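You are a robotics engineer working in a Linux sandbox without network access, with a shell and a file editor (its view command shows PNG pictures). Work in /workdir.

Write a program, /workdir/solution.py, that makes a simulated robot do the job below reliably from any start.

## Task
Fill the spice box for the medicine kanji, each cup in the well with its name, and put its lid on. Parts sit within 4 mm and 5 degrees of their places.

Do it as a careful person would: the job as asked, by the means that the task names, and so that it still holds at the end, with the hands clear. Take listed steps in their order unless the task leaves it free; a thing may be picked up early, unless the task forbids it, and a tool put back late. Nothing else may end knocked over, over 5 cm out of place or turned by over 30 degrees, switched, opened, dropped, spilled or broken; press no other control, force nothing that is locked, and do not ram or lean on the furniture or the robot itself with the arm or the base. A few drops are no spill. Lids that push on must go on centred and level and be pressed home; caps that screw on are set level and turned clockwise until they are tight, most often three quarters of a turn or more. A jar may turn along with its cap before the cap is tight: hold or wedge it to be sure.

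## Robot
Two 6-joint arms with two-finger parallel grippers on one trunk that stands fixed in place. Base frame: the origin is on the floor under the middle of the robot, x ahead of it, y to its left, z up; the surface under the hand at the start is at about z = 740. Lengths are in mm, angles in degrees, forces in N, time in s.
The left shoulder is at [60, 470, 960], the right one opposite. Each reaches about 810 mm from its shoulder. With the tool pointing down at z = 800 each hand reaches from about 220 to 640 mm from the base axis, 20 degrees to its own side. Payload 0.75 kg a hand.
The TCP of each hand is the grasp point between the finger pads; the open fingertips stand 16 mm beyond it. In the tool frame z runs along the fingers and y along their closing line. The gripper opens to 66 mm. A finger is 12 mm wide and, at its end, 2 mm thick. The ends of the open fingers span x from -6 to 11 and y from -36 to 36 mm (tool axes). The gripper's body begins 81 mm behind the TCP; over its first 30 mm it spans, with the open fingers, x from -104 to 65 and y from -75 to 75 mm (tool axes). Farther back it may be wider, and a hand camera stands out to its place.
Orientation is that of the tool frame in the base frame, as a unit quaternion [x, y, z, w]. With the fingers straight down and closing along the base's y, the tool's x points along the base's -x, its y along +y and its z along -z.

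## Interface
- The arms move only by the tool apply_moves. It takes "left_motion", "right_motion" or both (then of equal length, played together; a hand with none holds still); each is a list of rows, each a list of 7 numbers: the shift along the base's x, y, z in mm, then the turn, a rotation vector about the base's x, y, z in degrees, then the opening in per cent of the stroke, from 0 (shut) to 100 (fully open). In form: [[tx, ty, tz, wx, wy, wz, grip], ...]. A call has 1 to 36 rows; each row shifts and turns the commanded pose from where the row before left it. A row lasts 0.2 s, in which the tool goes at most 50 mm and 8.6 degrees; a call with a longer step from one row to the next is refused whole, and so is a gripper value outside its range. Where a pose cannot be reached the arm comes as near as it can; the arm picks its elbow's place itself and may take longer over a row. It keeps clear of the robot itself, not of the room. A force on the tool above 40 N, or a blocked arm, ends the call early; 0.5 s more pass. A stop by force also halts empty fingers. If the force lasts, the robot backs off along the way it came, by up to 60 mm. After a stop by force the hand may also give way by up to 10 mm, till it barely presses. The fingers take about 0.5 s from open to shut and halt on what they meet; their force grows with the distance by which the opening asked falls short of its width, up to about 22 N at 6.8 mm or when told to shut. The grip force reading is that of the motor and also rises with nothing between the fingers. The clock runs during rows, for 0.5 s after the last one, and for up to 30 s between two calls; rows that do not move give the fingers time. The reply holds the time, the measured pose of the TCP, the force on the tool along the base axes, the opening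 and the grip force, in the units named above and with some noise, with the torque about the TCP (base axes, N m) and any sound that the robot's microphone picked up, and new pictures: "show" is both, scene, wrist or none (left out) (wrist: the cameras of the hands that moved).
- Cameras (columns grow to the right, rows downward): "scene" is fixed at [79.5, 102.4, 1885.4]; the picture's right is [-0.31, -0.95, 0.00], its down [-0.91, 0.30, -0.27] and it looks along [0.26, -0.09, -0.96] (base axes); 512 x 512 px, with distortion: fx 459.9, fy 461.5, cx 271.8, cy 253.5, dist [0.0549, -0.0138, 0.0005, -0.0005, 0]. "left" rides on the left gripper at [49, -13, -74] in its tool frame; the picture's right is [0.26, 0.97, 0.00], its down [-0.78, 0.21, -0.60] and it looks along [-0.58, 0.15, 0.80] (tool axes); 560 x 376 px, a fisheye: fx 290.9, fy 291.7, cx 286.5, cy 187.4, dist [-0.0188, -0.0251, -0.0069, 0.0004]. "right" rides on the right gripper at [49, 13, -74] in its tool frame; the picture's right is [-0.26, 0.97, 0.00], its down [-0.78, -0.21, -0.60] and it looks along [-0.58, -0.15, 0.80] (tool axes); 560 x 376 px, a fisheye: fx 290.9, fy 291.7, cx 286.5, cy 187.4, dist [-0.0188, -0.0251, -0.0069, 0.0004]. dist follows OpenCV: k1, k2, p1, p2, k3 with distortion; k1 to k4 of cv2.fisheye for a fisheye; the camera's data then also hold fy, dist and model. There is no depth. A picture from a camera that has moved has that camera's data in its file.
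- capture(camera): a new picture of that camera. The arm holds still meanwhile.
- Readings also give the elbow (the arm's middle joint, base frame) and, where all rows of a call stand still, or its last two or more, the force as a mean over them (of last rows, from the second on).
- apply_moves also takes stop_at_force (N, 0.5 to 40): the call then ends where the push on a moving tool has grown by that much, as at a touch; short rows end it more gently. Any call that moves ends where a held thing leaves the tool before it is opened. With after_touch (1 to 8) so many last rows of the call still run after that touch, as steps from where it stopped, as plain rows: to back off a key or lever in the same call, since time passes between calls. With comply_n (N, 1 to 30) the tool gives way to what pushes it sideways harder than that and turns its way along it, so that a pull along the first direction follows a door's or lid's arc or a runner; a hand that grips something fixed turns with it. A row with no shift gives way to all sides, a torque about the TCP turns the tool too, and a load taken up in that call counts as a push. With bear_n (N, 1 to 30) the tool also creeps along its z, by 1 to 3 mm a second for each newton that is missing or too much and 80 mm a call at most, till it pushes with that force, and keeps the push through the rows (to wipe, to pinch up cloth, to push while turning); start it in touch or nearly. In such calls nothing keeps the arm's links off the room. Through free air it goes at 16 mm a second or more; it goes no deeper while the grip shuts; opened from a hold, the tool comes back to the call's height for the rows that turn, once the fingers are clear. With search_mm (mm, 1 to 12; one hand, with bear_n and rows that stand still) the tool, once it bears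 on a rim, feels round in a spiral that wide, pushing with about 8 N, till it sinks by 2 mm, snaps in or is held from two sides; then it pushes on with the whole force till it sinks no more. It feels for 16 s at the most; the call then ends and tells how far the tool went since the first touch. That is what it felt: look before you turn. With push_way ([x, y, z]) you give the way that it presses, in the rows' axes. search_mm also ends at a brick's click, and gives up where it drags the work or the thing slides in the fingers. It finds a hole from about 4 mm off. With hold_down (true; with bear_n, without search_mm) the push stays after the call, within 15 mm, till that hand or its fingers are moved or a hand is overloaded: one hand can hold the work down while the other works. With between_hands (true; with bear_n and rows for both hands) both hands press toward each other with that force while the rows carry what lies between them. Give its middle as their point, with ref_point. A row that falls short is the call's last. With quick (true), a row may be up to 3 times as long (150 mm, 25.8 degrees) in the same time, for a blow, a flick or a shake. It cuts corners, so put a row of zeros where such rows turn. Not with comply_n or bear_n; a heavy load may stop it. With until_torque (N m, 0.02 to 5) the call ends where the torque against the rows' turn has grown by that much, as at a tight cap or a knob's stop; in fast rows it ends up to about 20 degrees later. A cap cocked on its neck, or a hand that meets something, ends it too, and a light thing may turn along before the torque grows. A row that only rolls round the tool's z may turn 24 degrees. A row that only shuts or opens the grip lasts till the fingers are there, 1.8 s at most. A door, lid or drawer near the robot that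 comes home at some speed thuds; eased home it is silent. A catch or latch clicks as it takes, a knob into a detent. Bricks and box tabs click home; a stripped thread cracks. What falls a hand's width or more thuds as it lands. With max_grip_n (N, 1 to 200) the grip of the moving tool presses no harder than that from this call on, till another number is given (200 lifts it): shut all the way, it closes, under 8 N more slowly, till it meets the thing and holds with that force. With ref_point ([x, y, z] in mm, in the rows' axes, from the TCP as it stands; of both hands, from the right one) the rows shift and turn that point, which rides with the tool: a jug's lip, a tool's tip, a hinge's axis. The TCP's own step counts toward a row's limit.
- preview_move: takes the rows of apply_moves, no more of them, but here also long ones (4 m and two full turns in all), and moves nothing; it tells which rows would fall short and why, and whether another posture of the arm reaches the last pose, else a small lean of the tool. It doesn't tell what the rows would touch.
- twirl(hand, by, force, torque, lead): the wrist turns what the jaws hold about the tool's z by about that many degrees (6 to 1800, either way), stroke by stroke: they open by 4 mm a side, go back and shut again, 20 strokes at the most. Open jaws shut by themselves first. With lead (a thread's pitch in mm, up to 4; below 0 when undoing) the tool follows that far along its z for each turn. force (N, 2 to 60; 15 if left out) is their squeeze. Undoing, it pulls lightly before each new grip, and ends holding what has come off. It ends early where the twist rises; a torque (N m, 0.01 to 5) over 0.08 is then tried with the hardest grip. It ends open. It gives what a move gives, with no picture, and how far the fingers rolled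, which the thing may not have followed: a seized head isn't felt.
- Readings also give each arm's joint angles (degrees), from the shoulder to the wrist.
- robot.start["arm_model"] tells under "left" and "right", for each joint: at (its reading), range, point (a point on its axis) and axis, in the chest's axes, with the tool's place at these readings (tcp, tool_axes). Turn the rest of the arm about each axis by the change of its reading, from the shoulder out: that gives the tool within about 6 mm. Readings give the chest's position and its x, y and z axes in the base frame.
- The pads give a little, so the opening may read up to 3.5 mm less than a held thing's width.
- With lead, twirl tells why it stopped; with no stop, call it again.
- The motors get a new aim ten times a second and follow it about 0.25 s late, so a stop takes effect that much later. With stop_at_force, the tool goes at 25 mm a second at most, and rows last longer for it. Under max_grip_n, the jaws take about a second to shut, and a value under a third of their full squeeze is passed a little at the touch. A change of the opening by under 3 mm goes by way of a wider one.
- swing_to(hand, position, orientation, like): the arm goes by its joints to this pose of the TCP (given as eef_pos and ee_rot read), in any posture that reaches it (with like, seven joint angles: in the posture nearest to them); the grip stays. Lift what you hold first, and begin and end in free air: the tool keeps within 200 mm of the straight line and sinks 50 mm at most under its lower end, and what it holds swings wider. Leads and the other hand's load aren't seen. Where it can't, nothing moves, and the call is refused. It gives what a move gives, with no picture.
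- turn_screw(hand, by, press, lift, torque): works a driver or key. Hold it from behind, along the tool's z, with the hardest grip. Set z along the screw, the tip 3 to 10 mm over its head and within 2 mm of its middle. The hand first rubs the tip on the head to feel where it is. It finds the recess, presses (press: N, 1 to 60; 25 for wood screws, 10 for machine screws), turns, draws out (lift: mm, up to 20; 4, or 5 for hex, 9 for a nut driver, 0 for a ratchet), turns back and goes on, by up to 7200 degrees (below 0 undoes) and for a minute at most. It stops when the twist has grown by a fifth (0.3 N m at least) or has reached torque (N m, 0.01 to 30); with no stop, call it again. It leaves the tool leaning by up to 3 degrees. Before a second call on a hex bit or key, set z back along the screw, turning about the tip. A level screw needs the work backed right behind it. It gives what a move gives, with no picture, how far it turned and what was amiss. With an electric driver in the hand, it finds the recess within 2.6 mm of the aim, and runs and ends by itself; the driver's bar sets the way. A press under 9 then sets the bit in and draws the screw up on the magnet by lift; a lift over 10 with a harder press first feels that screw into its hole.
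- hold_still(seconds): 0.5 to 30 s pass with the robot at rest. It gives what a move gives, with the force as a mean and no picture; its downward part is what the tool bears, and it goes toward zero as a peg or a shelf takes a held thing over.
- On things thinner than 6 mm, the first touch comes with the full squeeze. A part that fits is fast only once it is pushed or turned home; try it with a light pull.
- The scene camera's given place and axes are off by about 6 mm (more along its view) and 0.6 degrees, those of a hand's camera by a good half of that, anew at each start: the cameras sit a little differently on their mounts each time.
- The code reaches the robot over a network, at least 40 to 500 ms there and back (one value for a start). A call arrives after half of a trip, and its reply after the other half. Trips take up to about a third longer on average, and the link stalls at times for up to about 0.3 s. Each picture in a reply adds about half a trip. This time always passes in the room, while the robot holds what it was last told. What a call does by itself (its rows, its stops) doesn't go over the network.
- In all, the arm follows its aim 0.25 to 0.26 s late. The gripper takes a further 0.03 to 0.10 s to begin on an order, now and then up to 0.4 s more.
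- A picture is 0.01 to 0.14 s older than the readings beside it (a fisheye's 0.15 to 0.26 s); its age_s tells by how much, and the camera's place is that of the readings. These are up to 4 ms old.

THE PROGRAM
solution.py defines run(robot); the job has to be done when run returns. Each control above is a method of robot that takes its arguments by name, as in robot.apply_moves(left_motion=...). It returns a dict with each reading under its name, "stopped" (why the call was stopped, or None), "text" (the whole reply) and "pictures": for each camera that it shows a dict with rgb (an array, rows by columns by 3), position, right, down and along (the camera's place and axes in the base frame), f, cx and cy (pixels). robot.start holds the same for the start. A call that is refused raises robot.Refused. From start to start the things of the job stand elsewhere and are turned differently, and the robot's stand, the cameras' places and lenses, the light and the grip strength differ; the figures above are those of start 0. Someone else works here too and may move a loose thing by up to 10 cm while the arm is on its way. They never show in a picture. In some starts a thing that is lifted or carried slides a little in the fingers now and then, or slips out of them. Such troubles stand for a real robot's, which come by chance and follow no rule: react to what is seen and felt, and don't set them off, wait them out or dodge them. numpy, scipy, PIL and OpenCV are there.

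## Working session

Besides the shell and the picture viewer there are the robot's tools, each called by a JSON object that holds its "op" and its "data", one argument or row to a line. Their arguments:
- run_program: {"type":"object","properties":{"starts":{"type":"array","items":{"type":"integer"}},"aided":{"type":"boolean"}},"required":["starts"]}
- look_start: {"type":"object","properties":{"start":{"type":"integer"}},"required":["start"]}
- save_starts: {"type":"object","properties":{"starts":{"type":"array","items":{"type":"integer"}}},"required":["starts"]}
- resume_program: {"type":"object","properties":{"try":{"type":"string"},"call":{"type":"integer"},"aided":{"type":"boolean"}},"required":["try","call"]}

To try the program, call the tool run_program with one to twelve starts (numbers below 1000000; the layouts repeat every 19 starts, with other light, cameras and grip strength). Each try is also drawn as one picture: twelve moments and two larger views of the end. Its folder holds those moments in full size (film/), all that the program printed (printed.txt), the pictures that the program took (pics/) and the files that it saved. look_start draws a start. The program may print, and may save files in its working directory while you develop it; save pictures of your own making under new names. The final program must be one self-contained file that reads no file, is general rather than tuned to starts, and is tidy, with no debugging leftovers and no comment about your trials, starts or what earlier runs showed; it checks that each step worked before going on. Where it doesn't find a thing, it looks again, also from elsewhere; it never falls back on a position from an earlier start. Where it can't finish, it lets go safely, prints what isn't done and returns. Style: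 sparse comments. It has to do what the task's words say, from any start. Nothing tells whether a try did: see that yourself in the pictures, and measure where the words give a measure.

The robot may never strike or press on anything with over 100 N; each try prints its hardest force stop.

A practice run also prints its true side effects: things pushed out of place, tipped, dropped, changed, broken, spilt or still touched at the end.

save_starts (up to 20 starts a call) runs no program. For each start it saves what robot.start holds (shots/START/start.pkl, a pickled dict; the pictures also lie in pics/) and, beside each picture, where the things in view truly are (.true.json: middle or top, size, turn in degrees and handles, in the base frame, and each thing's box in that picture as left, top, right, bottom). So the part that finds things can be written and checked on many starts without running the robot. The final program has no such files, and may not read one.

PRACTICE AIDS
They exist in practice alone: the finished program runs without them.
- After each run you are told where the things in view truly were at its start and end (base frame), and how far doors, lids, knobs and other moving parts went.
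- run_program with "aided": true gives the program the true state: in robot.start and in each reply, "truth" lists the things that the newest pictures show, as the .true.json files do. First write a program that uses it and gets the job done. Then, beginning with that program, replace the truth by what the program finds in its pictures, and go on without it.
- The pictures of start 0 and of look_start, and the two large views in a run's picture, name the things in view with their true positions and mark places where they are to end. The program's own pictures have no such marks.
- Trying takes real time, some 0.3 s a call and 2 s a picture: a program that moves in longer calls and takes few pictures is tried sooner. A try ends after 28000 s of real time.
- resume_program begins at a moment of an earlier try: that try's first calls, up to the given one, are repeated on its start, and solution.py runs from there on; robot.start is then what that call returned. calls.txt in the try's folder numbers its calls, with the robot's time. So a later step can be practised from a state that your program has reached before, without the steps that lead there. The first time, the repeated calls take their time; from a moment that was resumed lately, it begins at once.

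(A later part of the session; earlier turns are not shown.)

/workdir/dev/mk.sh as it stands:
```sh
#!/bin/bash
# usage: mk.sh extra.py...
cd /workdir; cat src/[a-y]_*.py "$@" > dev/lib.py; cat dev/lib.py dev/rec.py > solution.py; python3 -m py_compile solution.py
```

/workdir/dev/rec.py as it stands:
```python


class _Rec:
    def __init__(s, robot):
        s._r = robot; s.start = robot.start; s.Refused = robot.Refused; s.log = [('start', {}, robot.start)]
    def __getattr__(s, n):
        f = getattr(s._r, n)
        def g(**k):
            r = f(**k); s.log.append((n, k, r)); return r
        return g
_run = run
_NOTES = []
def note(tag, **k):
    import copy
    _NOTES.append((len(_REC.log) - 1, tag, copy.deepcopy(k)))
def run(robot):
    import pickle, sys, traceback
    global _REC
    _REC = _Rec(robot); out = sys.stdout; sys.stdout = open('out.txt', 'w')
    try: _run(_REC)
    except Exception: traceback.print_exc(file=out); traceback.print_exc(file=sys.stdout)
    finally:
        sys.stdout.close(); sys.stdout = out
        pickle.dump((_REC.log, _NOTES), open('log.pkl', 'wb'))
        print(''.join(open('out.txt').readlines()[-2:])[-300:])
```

```bash
cd /workdir; cat src/a_head.py src/b_view.py
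```

```text
"""Fill the spice box: each cup into the well with its name, then the lid."""
from collections import namedtuple

import cv2
import numpy as np
from scipy import ndimage
from scipy.optimize import least_squares, linear_sum_assignment
from scipy.spatial.transform import Rotation

UP = np.array([0.0, 0.0, 1.0])
TABLE = 740.0

# Shapes in mm. The box's frame has its origin in the middle of its top face.
BOX_TOP, BOX_R, STEP_R, STEP_H = TABLE + 40, 108.0, 99.0, 10.0
WELL_R, WELL_DEPTH, WELL_PITCH, CHAMFER, LABEL_R = 26.1, 26.0, 68.0, 1.5, 23.0
CUP_R, CUP_H = 24.4, 46.0
CUP_TOP, SEATED = TABLE + CUP_H + 2, CUP_H - WELL_DEPTH
OPEN, CLEAR, FRONT = 66.0, TABLE + 128, 540.0
FINGER = np.array([[-22.0, 5.2, -45], [-2.0, 0.2, 15.5], [7.8, 0.6, 16.6], [16.3, 18.3, -25]])

# The leaflet's order: the middle well, then the others clockwise.
ORDER = ["turmeric", "ginger", "cress", "cumin", "cardamom", "fenugreek", "pepper"]
WELLS = np.array([[0.0, 0.0, 0.0]] + [[WELL_PITCH * np.cos(a), -WELL_PITCH * np.sin(a), 0.0]
                                      for a in np.arange(6) * np.pi / 3])
DOT = np.array([-7.4, 4.0, -WELL_DEPTH])
SPICES = {"turmeric": (232, 187, 80), "ginger": (238, 230, 208), "cress": (170, 98, 85), "cumin": (155, 126, 92),
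          "cardamom": (153, 177, 111), "fenugreek": (224, 175, 102), "pepper": (80, 74, 74),
          "chilli": (232, 95, 88), "mustard": (112, 91, 88)}
CASTS = np.array([[red, 0, blue] for red in np.arange(-7, 8) * 0.02 for blue in np.arange(-5, 6) * 0.035])

Fit = namedtuple("Fit", "pos rot quality cov")
Shot = namedtuple("Shot", "picture joints width")


class Trouble(Exception):
    """A step failed."""


# ---------------------------------------------------------------- geometry

def norm(v):
    return np.linalg.norm(v, axis=-1)


def unit(v):
    return v / (norm(v)[..., None] + 1e-12)


def turn(degrees):
    return Rotation.from_rotvec(degrees, degrees=True).as_matrix()


def turned(rot):
    return Rotation.from_matrix(rot).as_rotvec(degrees=True)


def heading(v):
    return np.degrees(np.arctan2(v[1], v[0]))


def at_height(point, z):
    return np.array([point[0], point[1], z], float)


def level(rot):
    return turn(UP * heading(rot[:, 0]))


def hand_rot(yaw, lean):
    """The fingers point down and lean towards yaw; they close along a level line."""
    return turn(UP * yaw) @ turn([0, -lean, 0]) @ np.diag([-1.0, 1.0, -1.0])


def level_grid(centre, half, step):
    ticks = np.arange(-half, half + 1e-6, step)
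    return centre + np.stack(np.meshgrid(ticks, ticks, [0.0], indexing="ij"), -1)[:, :, 0]


def circle(centre, radius, n=48):
    """Points of a level circle with their tangents, as n rows of six."""
    a = np.arange(n) * 2 * np.pi / n
    out = np.stack([np.cos(a), np.sin(a), 0 * a], 1)
    return np.hstack([centre + radius * out, np.cross(UP, out)])


def segment(a, b, n):
    u = (np.arange(n)[:, None] + 0.5) / n
    return np.hstack([a + u * (b - a), np.tile(unit(b - a), (n, 1))])


def cylinder(top, radius, height, rot=np.eye(3)):
    rings = [circle(-UP * depth, radius, 24)[:, :3] for depth in (0, height / 2, height)]
    return np.vstack(rings) @ rot.T + top


# ---------------------------------------------------------------- pictures

def sample(image, uv):
    """The image's values at pixel places of any shape."""
    flat = uv.reshape(-1, 2).astype(np.float32)
    rows = np.pad(flat, ((0, -len(flat) % 256), (0, 0))).reshape(-1, 256, 2)
    values = cv2.remap(image, rows, None, cv2.INTER_LINEAR)
    return values.reshape(-1, *image.shape[2:])[:len(flat)].reshape(uv.shape[:-1] + image.shape[2:])


class View:
    """A picture with its camera, and a mask of the pixels that may be used."""

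    def __init__(self, picture):
        self.rgb = picture["rgb"].astype(np.float32)
        self.pos = np.array(picture["position"], float)
        self.rot = turn(turned(np.array([picture["right"], picture["down"], picture["along"]]).T))
        self.focal = np.array([picture["f"], picture["fy"]])
        self.centre = np.array([picture["cx"], picture["cy"]])
        self.dist = np.array(picture["dist"])
        self.fisheye = picture["model"] == "fisheye"
        root = np.sqrt(self.rgb / 255 + 0.02)
        red, green, blue = root.transpose(2, 0, 1)
        self.tones = cv2.GaussianBlur(np.dstack([root.mean(2), 2.5 * (red - green), 2 * (green - blue)]), (0, 0), 0.7)
        self.free = np.zeros(self.rgb.shape[:2], np.float32)
        self.free[2:-2, 2:-2] = 1
        if self.fisheye:
            rows, cols = np.indices(self.free.shape)
            self.free[np.hypot(cols - self.centre[0], rows - self.centre[1]) > 0.95 * self.focal[0]] = 0

    def project(self, points):
        p, k = (points - self.pos) @ self.rot, self.dist
        if self.fisheye:
            r = norm(p[..., :2]) + 1e-9
            angle = np.minimum(np.arctan2(r, p[..., 2]), 1.35)
            bent = angle * np.polyval([k[3], k[2], k[1], k[0], 1], angle ** 2)
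            return p[..., :2] * (bent / r)[..., None] * self.focal + self.centre
        x, y = np.moveaxis(np.clip(p[..., :2] / np.maximum(p[..., 2:], 1), -1.2, 1.2), -1, 0)
        r2 = x * x + y * y
        gain = np.polyval([k[4], k[1], k[0], 1], r2)
        return np.stack([x * gain + 2 * k[2] * x * y + k[3] * (r2 + 2 * x * x),
                         y * gain + 2 * k[3] * x * y + k[2] * (r2 + 2 * y * y)], -1) * self.focal + self.centre

    def hide(self, points, margin=3):
        hull = cv2.convexHull(np.round(self.project(points)).astype(np.int32))
        cv2.fillConvexPoly(self.free, hull, 0)
        cv2.polylines(self.free, [hull], True, 0, 2 * margin)

    def sees(self, points):
        return sample(self.free, self.project(points)) > 0.99

    def outline(self, points, tangents):
        """Where a contour lies in the picture, and its normals there."""
        uv = self.project(points)
        along = unit(self.project(points + 0.1 * tangents) - uv)
        return uv, np.stack([along[..., 1], -along[..., 0]], -1)

    def edges(self, uv, normals, reach):
        """The best edge within reach along each normal, with a weight."""
        steps = np.arange(-reach - 1, reach + 1.01, 0.5)
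        line = uv[:, None] + steps[:, None] * normals[:, None]
        tones, free = sample(self.tones, line), sample(self.free, line) > 0.99
        slope = norm(tones[:, 2:] - tones[:, :-2]) * (free[:, 2:] & free[:, :-2])
        before, here, after, steps = slope[:, :-2], slope[:, 1:-1], slope[:, 2:], steps[2:-2]
        peak = (here > before) & (here >= after) & (before > 0) & (after > 0)
        merit = peak * np.sqrt(here) * np.exp(-0.8 * (steps / reach) ** 2)
        best = np.arange(len(uv)), merit.argmax(1)
        a, b, c = before[best], here[best], after[best]
        shift = steps[best[1]] + np.clip(0.25 * (a - c) / np.minimum(a - 2 * b + c, -1e-9), -0.5, 0.5)
        return uv + shift[:, None] * normals, peak[best] * np.clip(b / 0.04, 0, 1)

    def fit(self, contour, pos, rot, spread, reaches=(6, 4, 3, 2, 2), least=25):
        """Fit a body's pose to the picture's edges.

        contour(eye) gives its visible edges as seen from eye, in its own frame; spread is how far
        the pose may be off (mm and degrees). The quality is the share of the edges in view that fit.
        """
        prior, total = np.diag(1.0 / np.square(spread)), np.zeros(6)
        for reach in reaches:
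            model = contour((self.pos - pos) @ rot)
            uv, normals = self.outline(model[:, :3] @ rot.T + pos, model[:, 3:] @ rot.T)
            found, weight = self.edges(uv, normals, reach)
            for _ in range(4):
                arms = model[:, :3] @ rot.T
                uv = self.project(arms + pos)
                miss = ((found - uv) * normals).sum(1)
                shift = ((self.project(arms + pos + 0.01 * np.eye(3)[:, None]) - uv) * normals).sum(2).T / 0.01
                jac = np.hstack([shift, np.radians(np.cross(arms, shift))])
                trust = weight / (1 + (miss / max(0.6, reach / 4)) ** 2) * 0.5
                cov = np.linalg.inv(jac.T * trust @ jac + prior)
                step = cov @ (jac.T @ (trust * miss) - prior @ total)
                pos, rot, total = pos + step[:3], turn(step[3:]) @ rot, total + step
        visible = (sample(self.free, uv) > 0.99).sum()
        return Fit(pos, rot, (weight * (abs(miss) < 1.0)).sum() / max(visible, least), cov)

    def rings(self, grid, radius):
        """How well a ring of this radius matches the edges round each cell of a grid."""
        uv, radius = self.project(grid), radius / norm(grid[0, 1] - grid[0, 0])
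        tones = cv2.GaussianBlur(sample(self.tones, uv), (0, 0), 0.8)
        free = cv2.erode(sample(self.free, uv), np.ones((3, 3))) > 0.99
        gx, gy = np.gradient(tones, axis=(0, 1))
        xx, xy, yy = (gx * gx).sum(2), (gx * gy).sum(2), (gy * gy).sum(2)
        gain = free / (xx + yy + 0.015 ** 2)
        ticks = np.arange(-int(radius) - 3, int(radius) + 4)
        x, y = np.meshgrid(ticks, ticks, indexing="ij")
        ring, angle = np.exp(-0.5 * (np.hypot(x, y) - radius) ** 2), 2 * np.arctan2(y, x)
        return sum(cv2.filter2D(part * gain, -1, ring * wave / ring.sum(), borderType=cv2.BORDER_CONSTANT)
                   for part, wave in ((xx - yy, np.cos(angle)), (2 * xy, np.sin(angle))))


def finger_edges(width):
    parts = []
    for side in (1, -1):
        corners = (FINGER + [0, width / 2, 0]) * [1, side, 1]
        parts += [segment(corners[i], corners[i + 1], n) * np.repeat([1, side], 3)
                  for i, n in enumerate((30, 6, 24))]
    return np.vstack(parts)


def finger_hulls(width):
    blade = np.vstack([FINGER[1:3], [[-30, 7.2, -70], [20.4, 27, -45], [20, 5, -45], [0, 32, -70]]])
    root = np.array([[x, y, z] for x, z in ((19, -38), (27, -47), (30, -60), (20, -75), (-15, -70))
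                     for y in (5, 29)])
    for side in (1, -1):
        for corners in (blade, root):
            corners = (corners + [0, width / 2, 0]) * [1, side, 1]
            yield np.vstack([corners, ((corners[:, None] + corners) / 2).reshape(-1, 3)])


def box_edges(eye, wells=range(7)):
    parts = []
    for well in WELLS[list(wells)]:
        mouth = circle(well - UP * CHAMFER, WELL_R)
        out = unit(mouth[:, :3] - (well - UP * CHAMFER))
        masked = ((eye - mouth[:, :3]) * (out - UP)).sum(1) > 0
        mouth[masked, :3] += CHAMFER * (out[masked] + UP)
        label = circle(well - UP * WELL_DEPTH, LABEL_R, 24)
        crossing = label[:, :3] + (eye - label[:, :3]) * WELL_DEPTH / (eye[2] + WELL_DEPTH)
        parts += [mouth, label[norm(crossing - well) < WELL_R - 3]]
    return np.vstack(parts)


def rim_edges(eye):
    return circle(np.zeros(3), CUP_R, 72)


def search_box(view, near, half, yaws=range(0, 60, 3), filled=(), pitches=(0,)):
    """The best match of the seven wells, or of the cups in them, within half of near."""
    step, best = 1.5, (-1.0, None, None)
    for pitch in pitches:
        nod = turn(pitch * unit(np.cross(near - view.pos, UP)))
        grid = (level_grid(at_height(near, BOX_TOP), half + BOX_R, step) - view.pos) @ nod.T + view.pos
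        mouths = cv2.dilate(view.rings(grid, WELL_R), np.ones((3, 3)))
        rims = cv2.dilate(view.rings(grid + SEATED * UP, CUP_R), np.ones((3, 3))) if filled else None
        for yaw in yaws:
            cells = WELLS @ turn(UP * yaw).T / step
            score = sum(cv2.warpAffine(rims if i in filled else mouths, np.float32([[1, 0, -col], [0, 1, -row]]),
                                       mouths.shape) for i, (row, col, _) in enumerate(cells)) / len(WELLS)
            cell = np.unravel_index(score.argmax(), score.shape)
            if score[cell] > best[0]:
                best = score[cell], grid[cell], nod @ turn(UP * yaw)
    return best


def label_match(view, pos, rot):
    """How well the wells' dots show the spices' colours if the box lies so."""
    eye, match = (view.pos - pos) @ rot, 0.0
    for well, name in zip(WELLS, ORDER):
        colours = []
        for radii in ((2, 5), (10,)):
            points = np.vstack([circle(well + DOT, radius, 16)[:, :3] for radius in radii])
            crossing = points + (eye - points) * WELL_DEPTH / (eye[2] + WELL_DEPTH)
            points = points[norm(crossing - well) < WELL_R - 2] @ rot.T + pos
            points = points[view.sees(points)] if len(points) else points
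            if len(points) > 7:
                colours.append(np.log(np.median(sample(view.rgb, view.project(points)), 0) + 10))
        if len(colours) == 2:
            seen, wanted = colours[0] - colours[1], np.log(np.array(SPICES[name]) / 245)
            seen, wanted = seen - 0.7 * seen.mean(), wanted - 0.7 * wanted.mean()
            match += (seen @ unit(wanted) - 2 * norm(np.cross(seen, unit(wanted)))) / (norm(seen) + 0.1)
    return match


def search_cup(view, near, half):
    """The best fit of a standing cup's rim within half of near."""
    grid = level_grid(near, half + CUP_R + 5, 1.0)
    score = view.rings(grid, CUP_R) * (norm(grid - near) < half)
    top = grid[np.unravel_index(score.argmax(), score.shape)]
    return view.fit(rim_edges, top, np.eye(3), [4, 4, 4, 0.7, 0.7, 0.1], (5, 4, 3, 2, 2))


def spice_costs(view, top):
    """How badly a cup's colour fits each spice under each colour cast; None where it is hidden."""
    disc = np.vstack([circle(top - 7 * UP, radius, 16)[:, :3] for radius in (3, 6, 9, 12)])
    pixels = sample(view.rgb, view.project(disc))[view.sees(disc)]
    if len(pixels) < 30:
        return None
    gains = np.arange(-0.6, 0.7, 0.04)
    wanted = np.log(list(SPICES.values())) + CASTS[:, None] + gains[:, None, None, None]
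    red, green, blue = np.moveaxis(np.minimum(wanted, np.log(254)) - np.log(np.median(pixels, 0) + 1), -1, 0)
    costs = ((red - green) / 0.035) ** 2 + ((blue - green) / 0.07) ** 2 + (green / 0.04) ** 2
    return np.minimum((costs + (gains[:, None, None] / 0.2) ** 2).min(0), 40)
```

```bash
cd /workdir; cat src/c_arm.py src/d_world.py
```

```text
# ---------------------------------------------------------------- arms

class Arm:
    """One arm. Poses are true ones: the readings corrected by what its camera has shown."""

    JOINTS = [0, 1, 3, 4, 5, 6]
    PLAY = np.array([0.2, 0.55, 0.35, 0, 0, 0])
    NOTICE = np.array([0.1, 0.3, 0.5, 0, 0, 0])

    def __init__(self, robot, name):
        self.robot, self.name, self.side = robot, name, 1 if name == "left" else -1
        model, chest = robot.start["arm_model"][name], np.array(robot.start["chest position"])
        self.rest, self.limits = np.array(model["at"])[self.JOINTS], np.array(model["range"])[self.JOINTS]
        self.axes = unit(np.array(model["axis"])[self.JOINTS])
        self.pivots = np.array(model["point"])[self.JOINTS] + chest
        self.rest_pos, self.rest_rot = np.array(model["tcp"]) + chest, turn(turned(np.array(model["tool_axes"]).T))
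        self.shoulder = self.pivots[1]
        self.span = norm(np.diff(self.pivots[[1, 2, 4]], axis=0)).sum()
        self.wrist = (self.rest_pos - self.pivots[4]) @ self.rest_rot
        self.camera, self.offsets = np.array([49.0, -13.0 * self.side, -74.0]), np.zeros(6)
        self.mount_shift, self.mount_rot = np.zeros(3), np.eye(3)
        self.way, self.grip, self.parked = np.ones(6), 100.0, False
        self.cast_costs = norm(CASTS / 0.07) ** 2
        self.read(robot.start)

    def forward(self, joints):
        rot, shift, axes, pivots = np.eye(3), np.zeros(3), [], []
        for axis, pivot, joint in zip(self.axes, self.pivots, turn(self.axes * (joints - self.rest)[:, None])):
            axes.append(rot @ axis)
            pivots.append(rot @ pivot + shift)
            rot, shift = rot @ joint, rot @ (pivot - joint @ pivot) + shift
        return rot @ self.rest_pos + shift, rot @ self.rest_rot, np.array(axes), np.array(pivots)

    def inverse(self, pos, rot, joints):
        for _ in range(40):
            here, facing, axes, pivots = self.forward(joints)
            miss = np.r_[pos - here, 3 * turned(rot @ facing.T)]
            if abs(miss).max() < 0.005:
                break
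            jac = np.vstack([np.radians(np.cross(axes, here - pivots)).T, 3 * axes.T])
            step = np.linalg.solve(jac.T @ jac + 1e-3 * np.eye(6), jac.T @ miss)
            joints = joints + step / max(1, abs(step).max() / 20)
        return joints

    def spare_reach(self, pos, rot):
        return self.span - norm(pos - rot @ self.wrist - self.shoulder)

    def bearing(self, point):
        return heading(point[:2] - self.shoulder[:2])

    def read(self, reply):
        self.reply, self.width = reply, reply[self.name + "_width"]
        rot = Rotation.from_quat(reply[self.name + "_ee_rot"]).as_matrix()
        seed = np.array(reply[self.name + "_joint angles"])[self.JOINTS]
        self.joints = self.inverse(np.array(reply[self.name + "_eef_pos"]), rot, seed)

    @property
    def pos(self):
        return self.forward(self.joints + self.offsets)[0]

    @property
    def rot(self):
        return self.forward(self.joints + self.offsets)[1]

    def drive(self, path, still=1, show="none", **options):
        """Follow joint angles row by row; a joint that turns back is first sent across its friction."""
        last, commands = self.joints, [self.joints + self.way * self.PLAY]
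        for joints in path:
            back = (last - joints) * self.way > self.NOTICE
            self.way = np.where(back, -self.way, self.way)
            last = np.where((joints - last) * self.way > 0, joints, last)
            commands.append(joints + self.way * self.PLAY)
        poses, rows = [self.forward(command)[:2] for command in commands], []
        for (pos0, rot0), (pos1, rot1) in zip(poses, poses[1:]):
            step = np.r_[pos1 - pos0, turned(rot1 @ rot0.T)]
            n = int(max(norm(step[:3]) / 49, norm(step[3:]) / 8.5)) + 1
            rows += [[*map(float, step / n), self.grip]] * n
        rows += [[0.0] * 6 + [self.grip]] * still
        while rows:
            part, rows = rows[:36], rows[36:]
            self.read(self.robot.apply_moves(**{self.name + "_motion": part}, show="none" if rows else show, **options))
            if self.reply["stopped"]:
                return False
        return True

    def move(self, *poses, step=40.0, **options):
        """Go in straight lines through poses (place, turn). False where the arm was stopped."""
        here, facing, path = self.pos, self.rot, [self.joints + self.offsets]
        for pos, rot in poses:
            twist = turned(rot @ facing.T)
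            n = int(np.ceil(max(norm(pos - here) / step, norm(twist) / 7) - 1e-6))
            for u in np.arange(1, n + 1) / n:
                path.append(self.inverse(here + u * (pos - here), turn(u * twist) @ facing, path[-1]))
            here, facing = pos, rot
        return self.drive(np.array(path)[1:] - self.offsets, **options)

    def route(self, pos, rot):
        """Poses that lead to this one over the things on the table, and in front of the tall ones behind."""
        start, end = (at_height(point, max(point[2], CLEAR)) for point in (self.pos, pos))
        poses = [(start, self.rot), (end, rot), (pos, rot)]
        if abs(start[1] - end[1]) > 100:
            poses[1:1] = [(np.r_[FRONT, point[1:]], facing) for point, facing in poses[:2] if point[0] > FRONT]
        return poses

    def reaches(self, pos, rot):
        joints = self.inverse(pos, rot, np.array([self.side * -self.bearing(pos), 30, 80, 0, 60, 0]))
        return self.spare_reach(at_height(pos, CLEAR), rot) > 12 and joints[4] > 24

    def above(self, goal, height):
        """A point of the slanted line down to goal along which no big joint turns back."""
        out = unit(at_height(goal - self.shoulder, 0))
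        return goal + height * (UP + 0.12 * out + 0.15 * self.side * np.cross(UP, out))

    def come_down(self, goal, rot, heights):
        return all(self.move((self.above(goal, height), rot), step=12) for height in heights)

    def set_grip(self, width, **options):
        self.grip = float(np.clip(100 * width / OPEN, 0, 100))
        self.drive([], still=2, **options)

    def viewpoint(self, target, swing, lean, distance, slant=24):
        """A pose in reach from which the camera has target slant degrees off the fingers' line."""
        sight = distance * turn([0, -slant, 0])[:, 2]
        for lean in np.arange(lean, 45.0, 2):
            rot = hand_rot(self.bearing(target) + swing, lean)
            pos = target - rot @ (self.camera + sight)
            if self.spare_reach(pos, rot) > 15:
                break
        return pos, rot

    def swung(self, pose, angle):
        """A pose turned about the arm's first axis."""
        return turn(UP * angle) @ (pose[0] - self.shoulder) + self.shoulder, turn(UP * angle) @ pose[1]

    def shoot(self, *poses, **options):
        if not self.move(*poses, still=2 if poses else 1, show="wrist", **options):
            raise Trouble(f"the {self.name} arm was stopped")
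        return Shot(self.reply["pictures"][self.name], self.joints, self.width)

    def look(self, *poses, **options):
        return self.view(self.shoot(*poses, **options))

    def camera_error(self, joints, offsets, mount_rot):
        """The turn and shift from where the camera is said to be to where it is."""
        pos, rot = self.forward(joints)[:2]
        true_pos, true_rot = self.forward(joints + offsets)[:2]
        change = true_rot @ mount_rot @ rot.T
        return change, true_pos + true_rot @ self.mount_shift - change @ pos

    def view(self, shot):
        view = View(shot.picture)
        change, shift = self.camera_error(shot.joints, self.offsets, self.mount_rot)
        view.pos, view.rot = change @ view.pos + shift, change @ view.rot
        pos, rot = self.forward(shot.joints + self.offsets)[:2]
        for hull in finger_hulls(shot.width):
            view.hide(hull @ rot.T + pos)
        return view

    def find_mount(self, shots):
        """Find how the camera sits from the open fingers, which stay dark in all its pictures."""
        light = np.sort([shot.picture["rgb"].max(2) for shot in shots], 0)[-2:].mean(0)
        view = View(dict(shots[0].picture, rgb=np.dstack([np.clip(light, 60, 170)] * 3)))
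        pos, rot = self.forward(shots[0].joints)[:2]
        view.pos, view.rot = (view.pos - pos) @ rot, rot.T @ view.rot
        model, ticks = finger_edges(OPEN), np.arange(-10.0, 11.0)
        shifts = np.stack(np.meshgrid(ticks, ticks, ticks), -1).reshape(-1, 3)
        uv, normals = view.project(model[:, :3] + shifts[:, None]), view.outline(model[:, :3], model[:, 3:])[1]
        sides = [sample(view.tones[..., 0], uv + way * normals).sum(1) for way in (2.5, -2.5)]
        best = shifts[abs(sides[0] - sides[1]).argmax()]
        fit = view.fit(lambda eye: model, best, np.eye(3), [4] * 3 + [0.3] * 3)
        self.mount_shift, self.mount_rot = -fit.pos @ fit.rot, fit.rot.T
        return fit.quality > 0.7

    def sighting(self, shot, fit):
        """A fit of the box as the uncorrected readings place it, with its weights."""
        change, shift = self.camera_error(shot.joints, self.offsets, self.mount_rot)
        cov = fit.cov + np.diag([0.5] * 3 + [0.15] * 3) ** 2
        return shot.joints, (fit.pos - shift) @ change, change.T @ fit.rot, np.linalg.cholesky(np.linalg.inv(cov)).T

    def calibrate(self, sightings):
        """Fit the joints' offsets so that all sightings show one level box; returns its pose and the worst miss."""
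        def poses(x):
            for joints, pos, rot, weights in sightings:
                change, shift = self.camera_error(joints, x[:6], self.mount_rot)
                yield change @ pos + shift, change @ rot, weights

        def misses(x):
            rows = []
            for pos, rot, weights in poses(x):
                wells = np.round((heading(rot[:, 0]) - x[8]) / 60)
                twist = turned(rot @ turn(-UP * (x[8] + 60 * wells)))
                rows.append(weights @ np.r_[pos - at_height(x[6:8], BOX_TOP), twist])
            return np.concatenate(rows + [x[:6] / [0.8, 0.8, 0.8, 2, 2, 3]])

        pos, rot, _ = next(poses(self.offsets))
        fit = least_squares(misses, np.r_[self.offsets, pos[:2], heading(rot[:, 0])], max_nfev=12)
        self.offsets = fit.x[:6]
        return at_height(fit.x[6:8], BOX_TOP), turn(UP * fit.x[8]), abs(fit.fun[:-6]).max()


# ---------------------------------------------------------------- finding things

def name_cups(costs, scores, names, cast_costs):
    """Match the cups seen to names by colour. Returns name: index, and how badly each colour cast fits."""
    columns, totals, matches = [list(SPICES).index(name) for name in names], [], []
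    for cast in range(len(CASTS)):
        cost = costs[:, cast, columns].T + 30 * np.clip(0.65 - scores, 0, 1)
        cost = np.hstack([cost, np.full((len(names), len(names)), 16.0)])
        rows, cols = linear_sum_assignment(cost)
        totals.append(cast_costs[cast] + cost[rows, cols].sum())
        matches.append({names[row]: col for row, col in zip(rows, cols) if col < len(scores)})
    return matches[np.argmin(totals)], np.array(totals) - min(totals)


def spot_cups(views, box):
    """Place, colour costs and score of whatever looks like a standing cup in several views."""
    grid = level_grid(np.array([480.0, 290.0, CUP_TOP]), 375, 1.5)
    maps, weights = [], []
    for view in views:
        seen = cv2.blur(view.sees(grid).astype(np.float32), (35, 35))
        maps.append(view.rings(grid, CUP_R))
        weights.append((seen > 0.7) * seen * ((view.pos[2] - CUP_TOP) / norm(grid - view.pos)) ** 3)
    score = sum(cv2.dilate(rings, np.ones((7, 7))) * weight for rings, weight in zip(maps, weights))
    score = cv2.blur(score / (sum(weights) + 0.03), (5, 5)) * (norm(grid - at_height(box, CUP_TOP)) > BOX_R + 15)
    found = []
    while score.max() > 0.33 and len(found) < 16:
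        row, col = np.unravel_index(score.argmax(), score.shape)
        patch, seen = np.s_[max(row - 5, 0):row + 6, max(col - 5, 0):col + 6], []
        for view, rings, weight in zip(views, maps, weights):
            top = grid[patch].reshape(-1, 3)[rings[patch].argmax()]
            trust, costs = weight[row, col] * max(rings[patch].max(), 0) ** 2, spice_costs(view, top)
            if trust > 0 and costs is not None:
                seen.append((top, costs, trust))
        if seen:
            tops, costs, trusts = zip(*seen)
            found.append((np.average(tops, 0, trusts), np.average(costs, 0, trusts), score[row, col]))
        score[norm(grid - grid[row, col]) < 1.7 * CUP_R] = 0
    return found


def flat_places(views, cups):
    """A grid of places, and at each the height of the bare table or tray if a cup could stand there."""
    grid = level_grid(np.array([400.0, 0.0, TABLE + 2]), 240, 3.0)
    wood, tray = np.zeros((2, *grid.shape[:2]))
    for view in views:
        free = view.free.copy()
        for top in cups:
            view.hide(cylinder(top, CUP_R + 4, CUP_H))
        red, green, blue = np.moveaxis(sample(view.rgb, view.project(grid)), -1, 0)
        seen, view.free = view.sees(grid), free
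        wood += seen & (red > 1.15 * green) & (green > 1.15 * blue) & (red > 90)
        tray += seen & (red < 1.15 * green) & (red < 1.35 * blue) & (green > 130)
    wood, tray = (wood > 0) & (wood >= tray / 2), tray > 2 * wood
    for top in cups:
        under = norm(grid - at_height(top, grid[0, 0, 2])) < CUP_R + 14
        around = ndimage.binary_dilation(under, iterations=3) & ~under
        (tray if tray[around].sum() > wood[around].sum() else wood)[under] = True
    rooms = [3.0 * ndimage.distance_transform_edt(ndimage.binary_closing(kind, iterations=2)) for kind in (wood, tray)]
    grid[..., 2] = np.where(rooms[1] > rooms[0], TABLE + 4, TABLE)
    return grid.reshape(-1, 3), np.maximum(rooms[0], rooms[1] - 8).ravel() - CUP_R
```

```bash
cd /workdir; cat src/e_job.py
```

```text
# ---------------------------------------------------------------- the job

PINCH = np.array([2.5, 0.0, 9.0])
PINCH_DEPTH = 7.5


class Job:
    def __init__(self, robot):
        self.left, self.right = self.arms = Arm(robot, "left"), Arm(robot, "right")
        self.box, self.box_rot = np.array([420.0, -80.0, BOX_TOP]), np.eye(3)
        self.cups, self.filled, self.flat = {}, [], None

    def use(self, arm):
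        """Get the other arm out of this one's way."""
        for other in self.arms:
            if other is not arm and not other.parked:
                other.move(*other.route(np.array([320.0, 380.0 * other.side, 980.0]), hand_rot(-20 * other.side, 0)))
                other.parked = True
        arm.parked = False

    def well(self, index):
        return self.box + self.box_rot @ WELLS[index]

    # The box, and the arms' calibration on it

    def glimpse_box(self, arm):
        for swing in (0, -22, 22):
            view = arm.look(*arm.route(*arm.swung(arm.viewpoint(self.box, 0, -5, 320), swing)))
            score, pos, _ = search_box(view, self.box, 200, pitches=(-4, -2, 0, 2, 4))
            note('glimpse', arm=arm.name, score=score, pos=pos)
            if score > 0.45:
                return at_height(pos, BOX_TOP), Shot(arm.reply["pictures"][arm.name], arm.joints, arm.width)
        raise Trouble("the box was not found")

    def study_box(self, arm):
        """Calibrate an arm on several pictures of the box. Returns the box's pose and the views."""
        self.use(arm)
        for _ in range(3):
            near, first = self.glimpse_box(arm)
            middle = arm.viewpoint(near, 0, 5, 270, 17)
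            poses = [arm.swung(middle, 12), arm.viewpoint(near, 30, 5, 230), arm.viewpoint(near, 0, 25, 210),
                     arm.viewpoint(near, -30, 10, 230), arm.swung(middle, -12)]
            shots, sightings = [first], []
            for pose in poses:
                shots.append(arm.shoot(*arm.route(*pose)))
                note('cal', arm=arm.name)
            if not arm.find_mount(shots):
                continue
            for shot in shots:
                view = arm.view(shot)
                _, pos, rot = search_box(view, near, 30, pitches=(0,) if sightings else (-4, -2, 0, 2, 4))
                fit = view.fit(box_edges, pos, rot, [15] * 3 + [6] * 3, (10, 8, 6, 4, 3, 2, 2), 100)
                print('cal', arm.name, round(fit.quality, 2), fit.pos)
                if fit.quality > 0.6:
                    sightings.append(arm.sighting(shot, fit))
                    near, rot, worst = arm.calibrate(sightings)
                    found = near, rot
            if len(sightings) >= 5:
                print('cal', arm.offsets, worst, arm.mount_shift)
            if len(sightings) >= 5 and worst < 5:
                return *found, shots
            arm.offsets = np.zeros(6)
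        raise Trouble(f"the {arm.name} arm could not be calibrated on the box")

    def set_up(self):
        """Calibrate both arms, bring them into one frame, and read which well is which."""
        self.box, rot, right_shots = self.study_box(self.right)
        seen, _, left_shots = self.study_box(self.left)
        sweeps = np.radians([np.cross(UP, self.box - self.right.shoulder), -np.cross(UP, seen - self.left.shoulder)])
        angles = np.linalg.solve(sweeps[:, :2].T, (seen - self.box)[:2])
        for arm, angle in zip((self.right, self.left), angles):
            arm.offsets[0] += angle * arm.axes[0, 2]
        self.box, rot = self.right.swung((self.box, rot), angles[0])
        matches = np.zeros(6)
        self.table_views = [self.right.view(shot) for shot in right_shots]
        for view in self.table_views + [self.left.view(shot) for shot in left_shots]:
            fit = view.fit(box_edges, self.box, rot, [5] * 3 + [2] * 3, least=100)
            if fit.quality > 0.6:
                matches += [label_match(view, fit.pos, fit.rot @ turn(UP * 60 * k)) for k in range(6)]
        self.box_rot = rot @ turn(UP * 60 * matches.argmax())
        print('box', self.box, heading(self.box_rot[:, 0]), angles, matches)
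        for arm in self.arms:
            note('calibrated', arm=arm.name, offsets=arm.offsets, mount_shift=arm.mount_shift, mount_rot=arm.mount_rot,
                 box=self.box, yaw=heading(self.box_rot[:, 0]))

    def track_box(self, view):
        """Correct the box's pose from its empty wells."""
        for index in self.filled:
            view.hide(cylinder(self.well(index) + SEATED * UP, CUP_R + 2, SEATED))
        empty = [index for index in range(7) if index not in self.filled]
        fit = view.fit(lambda eye: box_edges(eye, empty), at_height(self.box, BOX_TOP), level(self.box_rot),
                       [4, 4, 2.5, 0.5, 0.5, 1], (12, 8, 5, 3, 2, 2))
        print('  box q %.2f' % fit.quality, fit.pos - self.box, turned(fit.rot @ level(self.box_rot).T), np.sqrt(np.diag(fit.cov)))
        note('box', fit=tuple(fit), filled=self.filled)
        if fit.quality > 0.5:
            self.box, self.box_rot = fit.pos, fit.rot
        return fit.quality > 0.5

    # The cups

    def survey(self):
        arm, views = self.left, []
        self.use(arm)
        for bearing, radius in ((-42, 470), (-15, 470), (5, 290), (-25, 270), (-55, 290)):
            pos = at_height(arm.shoulder + turn(UP * bearing) @ [radius, 0, 0], TABLE + 250)
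            views.append(arm.look(*arm.route(pos, hand_rot(bearing, -12))))
            note('survey', arm=arm.name)
        tops, costs, scores = map(np.array, zip(*spot_cups(views, self.box)))
        names = [name for name in SPICES if name not in ORDER[:len(self.filled)]]
        match, arm.cast_costs = name_cups(costs, scores, names, arm.cast_costs)
        self.cups = {name: tops[index] for name, index in match.items()}
        print('cups', {name: (tops[index][:2].round().tolist(), round(float(scores[index]), 2)) for name, index in match.items()})
        self.flat = flat_places(views + self.table_views, self.cups.values())

    def facing(self, arm, point, lean, others):
        """The hand's turn at a cup's place that leaves the fingers most room; None if it is out of reach."""
        best = np.inf, None
        for swing in range(-40, 41, 5):
            rot = hand_rot(arm.bearing(point) + swing, lean)
            if arm.reaches(point, rot):
                gaps = [norm((point + side * 42 * rot[:, 1] - other)[:2]) - CUP_R for other in others for side in (1, -1)]
                cost = np.clip(16 - np.array(gaps), 0, None).sum() + (swing / 15) ** 2
                best = min(best, (cost, rot), key=lambda option: option[0])
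        return best[1]

    def plan(self, name, goal, arms):
        """An arm that can take this cup to goal at one lean, and the hand's turn at both ends."""
        others = [top for other, top in self.cups.items() if other != name] + [self.well(i) for i in self.filled]
        for lean in (12, 15, 8, 18, 4, 21, 0, 24, 27):
            for arm in arms:
                rots = [self.facing(arm, at_height(point, CUP_TOP), lean, others) for point in (self.cups[name], goal)]
                if all(rot is not None for rot in rots):
                    print('  plan', arm.name, lean)
                    return arm, *rots
        return None

    def relay_place(self, name):
        """A free flat place that both arms reach."""
        places, room = self.flat
        margin = np.minimum(room - 4, norm((places - self.box)[:, :2]) - BOX_R - CUP_R - 15)
        for other, top in self.cups.items():
            if other != name:
                margin = np.minimum(margin, norm((places - top)[:, :2]) - 2 * CUP_R - 17)
        far = np.max([norm((places - arm.shoulder)[:, :2]) for arm in self.arms], 0)
        merit = np.minimum(margin, 15) - 0.1 * np.maximum(far - 590, 0) - 1000 * ((margin < 0) | (far > 665))
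        if merit.max() < -100:
            raise Trouble("there is no free place to hand a cup over")
        return places[merit.argmax()]

    def see_cup(self, arm, name, view, half):
        fit = search_cup(view, self.cups[name], half)
        costs = spice_costs(view, fit.pos)
        costs = None if costs is None else (costs + arm.cast_costs[:, None]).min(0)
        print('  cup q %.2f' % fit.quality, fit.pos - self.cups[name], fit.pos[2].round(1), turned(fit.rot), None if costs is None else (costs[list(SPICES).index(name)].round(1), costs.min().round(1)))
        note('cup', arm=arm.name, name=name, fit=tuple(fit))
        if fit.quality < 0.5 or abs(fit.pos[2] - CUP_TOP) > 12 or costs is None \
                or costs[list(SPICES).index(name)] > min(costs.min() + 5, 25):
            del self.cups[name]
            raise Trouble(f"the {name} cup is not where it was")
        self.cups[name] = fit.pos
        return fit.pos

    def pick(self, arm, name, rot):
        """Take a cup by its top; returns its pose in the hand."""
        self.use(arm)
        pos = self.cups[name] - rot @ (arm.camera + 145 * turn([0, -24, 0])[:, 2])
        top = self.see_cup(arm, name, arm.look(*arm.route(pos, rot)), 30)
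        goal = top - PINCH_DEPTH * UP - rot @ PINCH
        top = self.see_cup(arm, name, arm.look((arm.above(goal, 45), rot), (arm.above(goal, 27), rot), step=20), 8)
        goal = top - PINCH_DEPTH * UP - rot @ PINCH
        arm.come_down(goal, rot, (17, 6, 0))
        print('  grasp', arm.pos - goal)
        if norm(arm.pos - goal) > 4:
            raise Trouble(f"the hand did not get round the {name} cup")
        arm.set_grip(0)
        note('grasped', arm=arm.name, name=name, top=top)
        print('  width', arm.width, arm.pos - goal)
        if not 42 < arm.width < 53:
            raise Trouble(f"the {name} cup was not gripped")
        del self.cups[name]
        return (top - arm.pos) @ arm.rot * [1, 0, 1], arm.rot.T

    def see_held(self, arm, view, held):
        fit = view.fit(rim_edges, arm.pos + arm.rot @ held[0], arm.rot @ held[1], [2, 2, 4, 2, 2, 0.1], (12, 8, 5, 3, 2, 2))
        now = (fit.pos - arm.pos) @ arm.rot, arm.rot.T @ fit.rot
        print('  held q %.2f' % fit.quality, now[0], now[0] - held[0], turned(now[1] @ held[1].T), arm.width)
        note('held', arm=arm.name, fit=tuple(fit), before=held)
        held = (now[0], held[1]) if fit.quality > 0.5 else held
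        view.hide(cylinder(arm.pos + arm.rot @ held[0], CUP_R + 1, CUP_H, arm.rot @ held[1]))
        return held

    def let_go(self, arm):
        arm.set_grip(2 * CUP_R + 8)
        arm.move((arm.pos + 30 * UP, arm.rot), step=10, still=0)
        arm.grip = 100.0

    def set_down(self, arm, name, held, place, rot):
        goal = place - rot @ (held[0] - held[1] @ UP * CUP_H)
        arm.move(*arm.route(arm.above(goal, 25), rot))
        arm.come_down(goal, rot, (8,))
        arm.move((goal - 5 * UP, rot), step=4)
        print('  set down', arm.pos - goal)
        self.cups[name] = at_height(arm.pos + arm.rot @ held[0], place[2] + CUP_H)
        self.let_go(arm)

    def insert(self, arm, index, held, rot):
        def hand_at(depth):
            return self.well(index) - depth * UP - rot @ (held[0] - held[1] @ UP * CUP_H)

        aside = at_height(hand_at(0), CLEAR) - unit(at_height(rot[:, 2] - rot[:, 0], 0)) * (110 * norm(rot[:2, 2]) + 5)
        view = arm.look(*arm.route(*arm.swung((aside, rot), 7.5 * arm.side)))
        held = self.see_held(arm, view, held)
        self.track_box(view)
        view = arm.look((arm.above(hand_at(-3), 40), rot), (arm.above(hand_at(-3), 24), rot), step=20)
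        held = self.see_held(arm, view, held)
        note('hover', arm=arm.name, index=index, box=self.box, rot=self.box_rot)
        for height in (13, 5, 0):
            arm.come_down(hand_at(-3), rot, [height])
        print('  entry', (arm.pos - hand_at(-3)) @ turn(UP * arm.bearing(arm.pos)), turned(arm.rot @ rot.T))
        note('entry', arm=arm.name, index=index)
        for depth in (10, WELL_DEPTH + 4):
            arm.move((hand_at(depth), rot), step=4)
            print('  depth', depth, (arm.pos - hand_at(depth)) @ turn(UP * arm.bearing(arm.pos)), arm.reply[arm.name + '_contact_force'])
        self.let_go(arm)
        view = arm.look(*arm.route(*arm.viewpoint(self.well(index), 0, 5, 190)))
        fit = search_cup(view, self.well(index) + SEATED * UP, 10)
        print('  seated q %.2f' % fit.quality, fit.pos - self.well(index), turned(fit.rot))
        note('seated', arm=arm.name, index=index, fit=tuple(fit))
        self.filled.append(index)
        self.track_box(view)

    def fill(self, index):
        name = ORDER[index]
        for _ in range(5):
            try:
                print(name)
                if name not in self.cups:
                    self.survey()
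                plan = self.plan(name, self.well(index), self.arms)
                if plan:
                    arm, start, end = plan
                    return self.insert(arm, index, self.pick(arm, name, start), end)
                place = self.relay_place(name)
                print('  relay', place)
                arm, start, end = self.plan(name, place, self.arms)
                self.set_down(arm, name, self.pick(arm, name, start), place, end)
            except Trouble as trouble:
                print(trouble)
        raise Trouble(f"the {name} cup is not in its well")


def run(robot):
    np.set_printoptions(precision=1, suppress=True, linewidth=200)
    job = Job(robot)
    job.set_up()
    for index in range(7):
        job.fill(index)
    job.use(job.right)
    print('done\n')
```

```bash
cd /workdir; dev/mk.sh; ls -la solution.py
```

```text
-rw-r--r-- 1 agent agent 42228 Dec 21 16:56 solution.py
```

{"op": "run_program", "data": {
  "starts": [1,5,8,10],
  "aided": true
}}

```text
start 1: the program ran to its end; ended at 204 s after 76 calls; force stops 0; side effects: spice ginger is still touched; picture: runs/009_start1/film.png
truly, at the start (base frame, mm): spice box middle [417.0, -83.0, 760.0], turned -100.0 degrees; turmeric cup middle [397.0, 115.0, 767.0], turned -93.0 degrees; cumin cup middle [366.0, 290.0, 767.0], turned 142.0 degrees; cress cup middle [482.0, 200.0, 767.0], turned -79.0 degrees; ginger cup middle [312.0, 115.0, 767.0], turned -86.0 degrees; pepper cup middle [501.0, 383.0, 763.0], turned 121.0 degrees; fenugreek cup middle [581.0, 219.0, 763.0], turned 172.0 degrees; cardamom cup middle [624.0, 337.0, 763.0], turned -115.0 degrees; spice box lid middle [386.0, -376.0, 775.0], turned -141.0 degrees; chilli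 cup middle [397.0, 200.0, 767.0], turned -100.0 degrees; mustard cup middle [312.0, 200.0, 767.0], turned -93.0 degrees; cream tray middle [397.0, 200.0, 745.0], turned -90.0 degrees; leaflet middle [670.0, -98.0, 873.0], turned -90.0 degrees; paste cup middle [697.0, 215.0, 776.0], turned -90.0 degrees
truly, at the end (base frame, mm): spice box middle [417.0, -84.0, 760.0], turned -100.0 degrees; turmeric cup middle [417.0, -84.0, 776.0], turned -84.0 degrees; cumin cup middle [366.0, 290.0, 767.0], turned 142.0 degrees; cress cup middle [482.0, 200.0, 767.0], turned -79.0 degrees; ginger cup middle [333.0, 82.0, 771.0], turned -103.0 degrees; pepper cup middle [501.0, 383.0, 763.0], turned 121.0 degrees; fenugreek cup middle [581.0, 219.0, 763.0], turned 172.0 degrees; cardamom cup middle [624.0, 337.0, 763.0], turned -115.0 degrees; spice box lid middle [386.0, -376.0, 775.0], turned -141.0 degrees; mustard cup middle [312.0, 200.0, 767.0], turned -93.0 degrees; chilli cup middle [397.0, 200.0, 767.0], turned -100.0 degrees; cream tray middle [397.0, 200.0, 745.0], turned -90.0 degrees; leaflet middle [670.0, -98.0, 873.0], turned -90.0 degrees; paste cup middle [697.0, 215.0, 776.0], turned -90.0 degrees
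Traceback (most recent call last):
  File "solution.py", line 839, in run
    try: _run(_REC)
         ~~~~^^^^^^
  File "solution.py", line 817, in run
    job.fill(index)
    ~~~~~~~~^^^^^^^
  File "solution.py", line 809, in fill
    raise Trouble(f"the {name} cup is not in its well")
<run_path>.Trouble: the ginger cup is not in its well
    raise Trouble(f"the {name} cup is not in its well")
<run_path>.Trouble: the ginger cup is not in its well

start 5: the program ran to its end; ended at 167 s after 70 calls; force stops 0; side effects: none; picture: runs/009_start5/film.png
truly, at the start (base frame, mm): spice box middle [468.0, -37.0, 760.0], turned -92.0 degrees; turmeric cup middle [431.0, 154.0, 767.0], turned -97.0 degrees; cumin cup middle [357.0, 329.0, 767.0], turned -104.0 degrees; cress cup middle [664.0, 482.0, 763.0], turned 155.0 degrees; ginger cup middle [444.0, 310.0, 767.0], turned 106.0 degrees; pepper cup middle [382.0, 452.0, 763.0], turned 7.0 degrees; fenugreek cup middle [640.0, 306.0, 763.0], turned 133.0 degrees; cardamom cup middle [526.0, 309.0, 767.0], turned -114.0 degrees; spice box lid middle [441.0, -323.0, 775.0], turned -66.0 degrees; mustard cup middle [352.0, 244.0, 767.0], turned -97.0 degrees; chilli cup middle [437.0, 239.0, 767.0], turned -104.0 degrees; cream tray middle [437.0, 239.0, 745.0], turned -94.0 degrees; leaflet middle [730.0, -22.0, 873.0], turned -87.0 degrees
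truly, at the end (base frame, mm): spice box middle [468.0, -37.0, 760.0], turned -92.0 degrees; turmeric cup middle [467.0, -38.0, 776.0], turned -107.0 degrees; cumin cup middle [357.0, 329.0, 767.0], turned -104.0 degrees; cress cup middle [217.0, -56.0, 69.0], turned 80.0 degrees; ginger cup middle [527.0, -5.0, 776.0], turned 144.0 degrees; pepper cup middle [382.0, 452.0, 763.0], turned 7.0 degrees; fenugreek cup middle [640.0, 306.0, 763.0], turned 133.0 degrees; cardamom cup middle [526.0, 309.0, 767.0], turned -114.0 degrees; spice box lid middle [441.0, -323.0, 775.0], turned -66.0 degrees; mustard cup middle [352.0, 244.0, 767.0], turned -97.0 degrees; chilli cup middle [437.0, 239.0, 767.0], turned -104.0 degrees; cream tray middle [437.0, 239.0, 745.0], turned -94.0 degrees
Traceback (most recent call last):
  File "solution.py", line 839, in run
    try: _run(_REC)
         ~~~~^^^^^^
  File "solution.py", line 817, in run
    job.fill(index)
    ~~~~~~~~^^^^^^^
  File "solution.py", line 799, in fill
    plan = self.plan(name, self.well(index), self.arms)
  File "solution.py", line 691, in plan
    rots = [self.facing(arm, at_height(point, CUP_TOP), lean, others) for point in (self.cups[name], goal)]
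                                                                                    ~~~~~~~~~^^^^^^
KeyError: 'cress'
                                                                                    ~~~~~~~~~^^^^^^
KeyError: 'cress'

start 8: the program ran to its end; ended at 179 s after 86 calls; force stops 0; side effects: none; picture: runs/009_start8/film.png
truly, at the start (base frame, mm): spice box middle [431.0, -176.0, 760.0], turned 92.0 degrees; turmeric cup middle [397.0, 42.0, 767.0], turned -93.0 degrees; cumin cup middle [292.0, 212.0, 767.0], turned -9.0 degrees; cress cup middle [605.0, 151.0, 763.0], turned -67.0 degrees; ginger cup middle [298.0, 43.0, 767.0], turned 40.0 degrees; pepper cup middle [419.0, 296.0, 763.0], turned 160.0 degrees; fenugreek cup middle [486.0, 129.0, 767.0], turned -115.0 degrees; cardamom cup middle [363.0, 212.0, 767.0], turned -102.0 degrees; spice box lid middle [458.0, -516.0, 775.0], turned -108.0 degrees; mustard cup middle [312.0, 127.0, 767.0], turned -93.0 degrees; chilli cup middle [397.0, 127.0, 767.0], turned -100.0 degrees; cream tray middle [397.0, 127.0, 745.0], turned -90.0 degrees; leaflet middle [677.0, -139.0, 873.0], turned -93.0 degrees
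truly, at the end (base frame, mm): spice box middle [431.0, -176.0, 760.0], turned 92.0 degrees; turmeric cup middle [430.0, -176.0, 776.0], turned -111.0 degrees; cumin cup middle [292.0, 212.0, 767.0], turned -9.0 degrees; cress cup middle [236.0, 0.0, 763.0], turned -116.0 degrees; ginger cup middle [374.0, -211.0, 776.0], turned 15.0 degrees; pepper cup middle [419.0, 296.0, 763.0], turned 160.0 degrees; fenugreek cup middle [486.0, 129.0, 767.0], turned -115.0 degrees; cardamom cup middle [363.0, 212.0, 767.0], turned -102.0 degrees; spice box lid middle [458.0, -516.0, 775.0], turned -108.0 degrees; mustard cup middle [312.0, 127.0, 767.0], turned -93.0 degrees; chilli cup middle [397.0, 127.0, 767.0], turned -100.0 degrees; cream tray middle [397.0, 127.0, 745.0], turned -90.0 degrees
Traceback (most recent call last):
  File "solution.py", line 839, in run
    try: _run(_REC)
         ~~~~^^^^^^
  File "solution.py", line 817, in run
    job.fill(index)
    ~~~~~~~~^^^^^^^
  File "solution.py", line 809, in fill
    raise Trouble(f"the {name} cup is not in its well")
<run_path>.Trouble: the cress cup is not in its well
    raise Trouble(f"the {name} cup is not in its well")
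<run_path>.Trouble: the cress cup is not in its well

start 10: the program ran to its end; ended at 123 s after 54 calls; force stops 0; side effects: none; picture: runs/009_start10/film.png
truly, at the start (base frame, mm): spice box middle [478.0, -60.0, 760.0], turned -108.0 degrees; turmeric cup middle [636.0, 254.0, 763.0], turned 147.0 degrees; cumin cup middle [627.0, 338.0, 763.0], turned 133.0 degrees; cress cup middle [499.0, 324.0, 767.0], turned 135.0 degrees; ginger cup middle [399.0, 322.0, 767.0], turned 158.0 degrees; pepper cup middle [316.0, 464.0, 763.0], turned -5.0 degrees; fenugreek cup middle [480.0, 156.0, 767.0], turned 16.0 degrees; cardamom cup middle [466.0, 493.0, 763.0], turned -149.0 degrees; spice box lid middle [511.0, -382.0, 775.0], turned -172.0 degrees; mustard cup middle [347.0, 237.0, 767.0], turned -94.0 degrees; chilli cup middle [432.0, 235.0, 767.0], turned -101.0 degrees; cream tray middle [432.0, 235.0, 745.0], turned -91.0 degrees
truly, at the end (base frame, mm): spice box middle [478.0, -60.0, 760.0], turned -108.0 degrees; turmeric cup middle [475.0, -55.0, 793.0], turned 113.0 degrees; cumin cup middle [627.0, 338.0, 763.0], turned 133.0 degrees; cress cup middle [499.0, 324.0, 767.0], turned 135.0 degrees; ginger cup middle [214.0, 5.0, 69.0], turned 109.0 degrees; pepper cup middle [316.0, 464.0, 763.0], turned -5.0 degrees; fenugreek cup middle [480.0, 156.0, 767.0], turned 16.0 degrees; cardamom cup middle [466.0, 493.0, 763.0], turned -149.0 degrees; spice box lid middle [511.0, -382.0, 775.0], turned -172.0 degrees; mustard cup middle [347.0, 237.0, 767.0], turned -94.0 degrees; chilli cup middle [432.0, 235.0, 767.0], turned -101.0 degrees; cream tray middle [432.0, 235.0, 745.0], turned -91.0 degrees
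Traceback (most recent call last):
  File "solution.py", line 839, in run
    try: _run(_REC)
         ~~~~^^^^^^
  File "solution.py", line 817, in run
    job.fill(index)
    ~~~~~~~~^^^^^^^
  File "solution.py", line 805, in fill
    arm, start, end = self.plan(name, place, self.arms)
    ^^^^^^^^^^^^^^^
TypeError: cannot unpack non-iterable NoneType object
    ^^^^^^^^^^^^^^^
TypeError: cannot unpack non-iterable NoneType object
```

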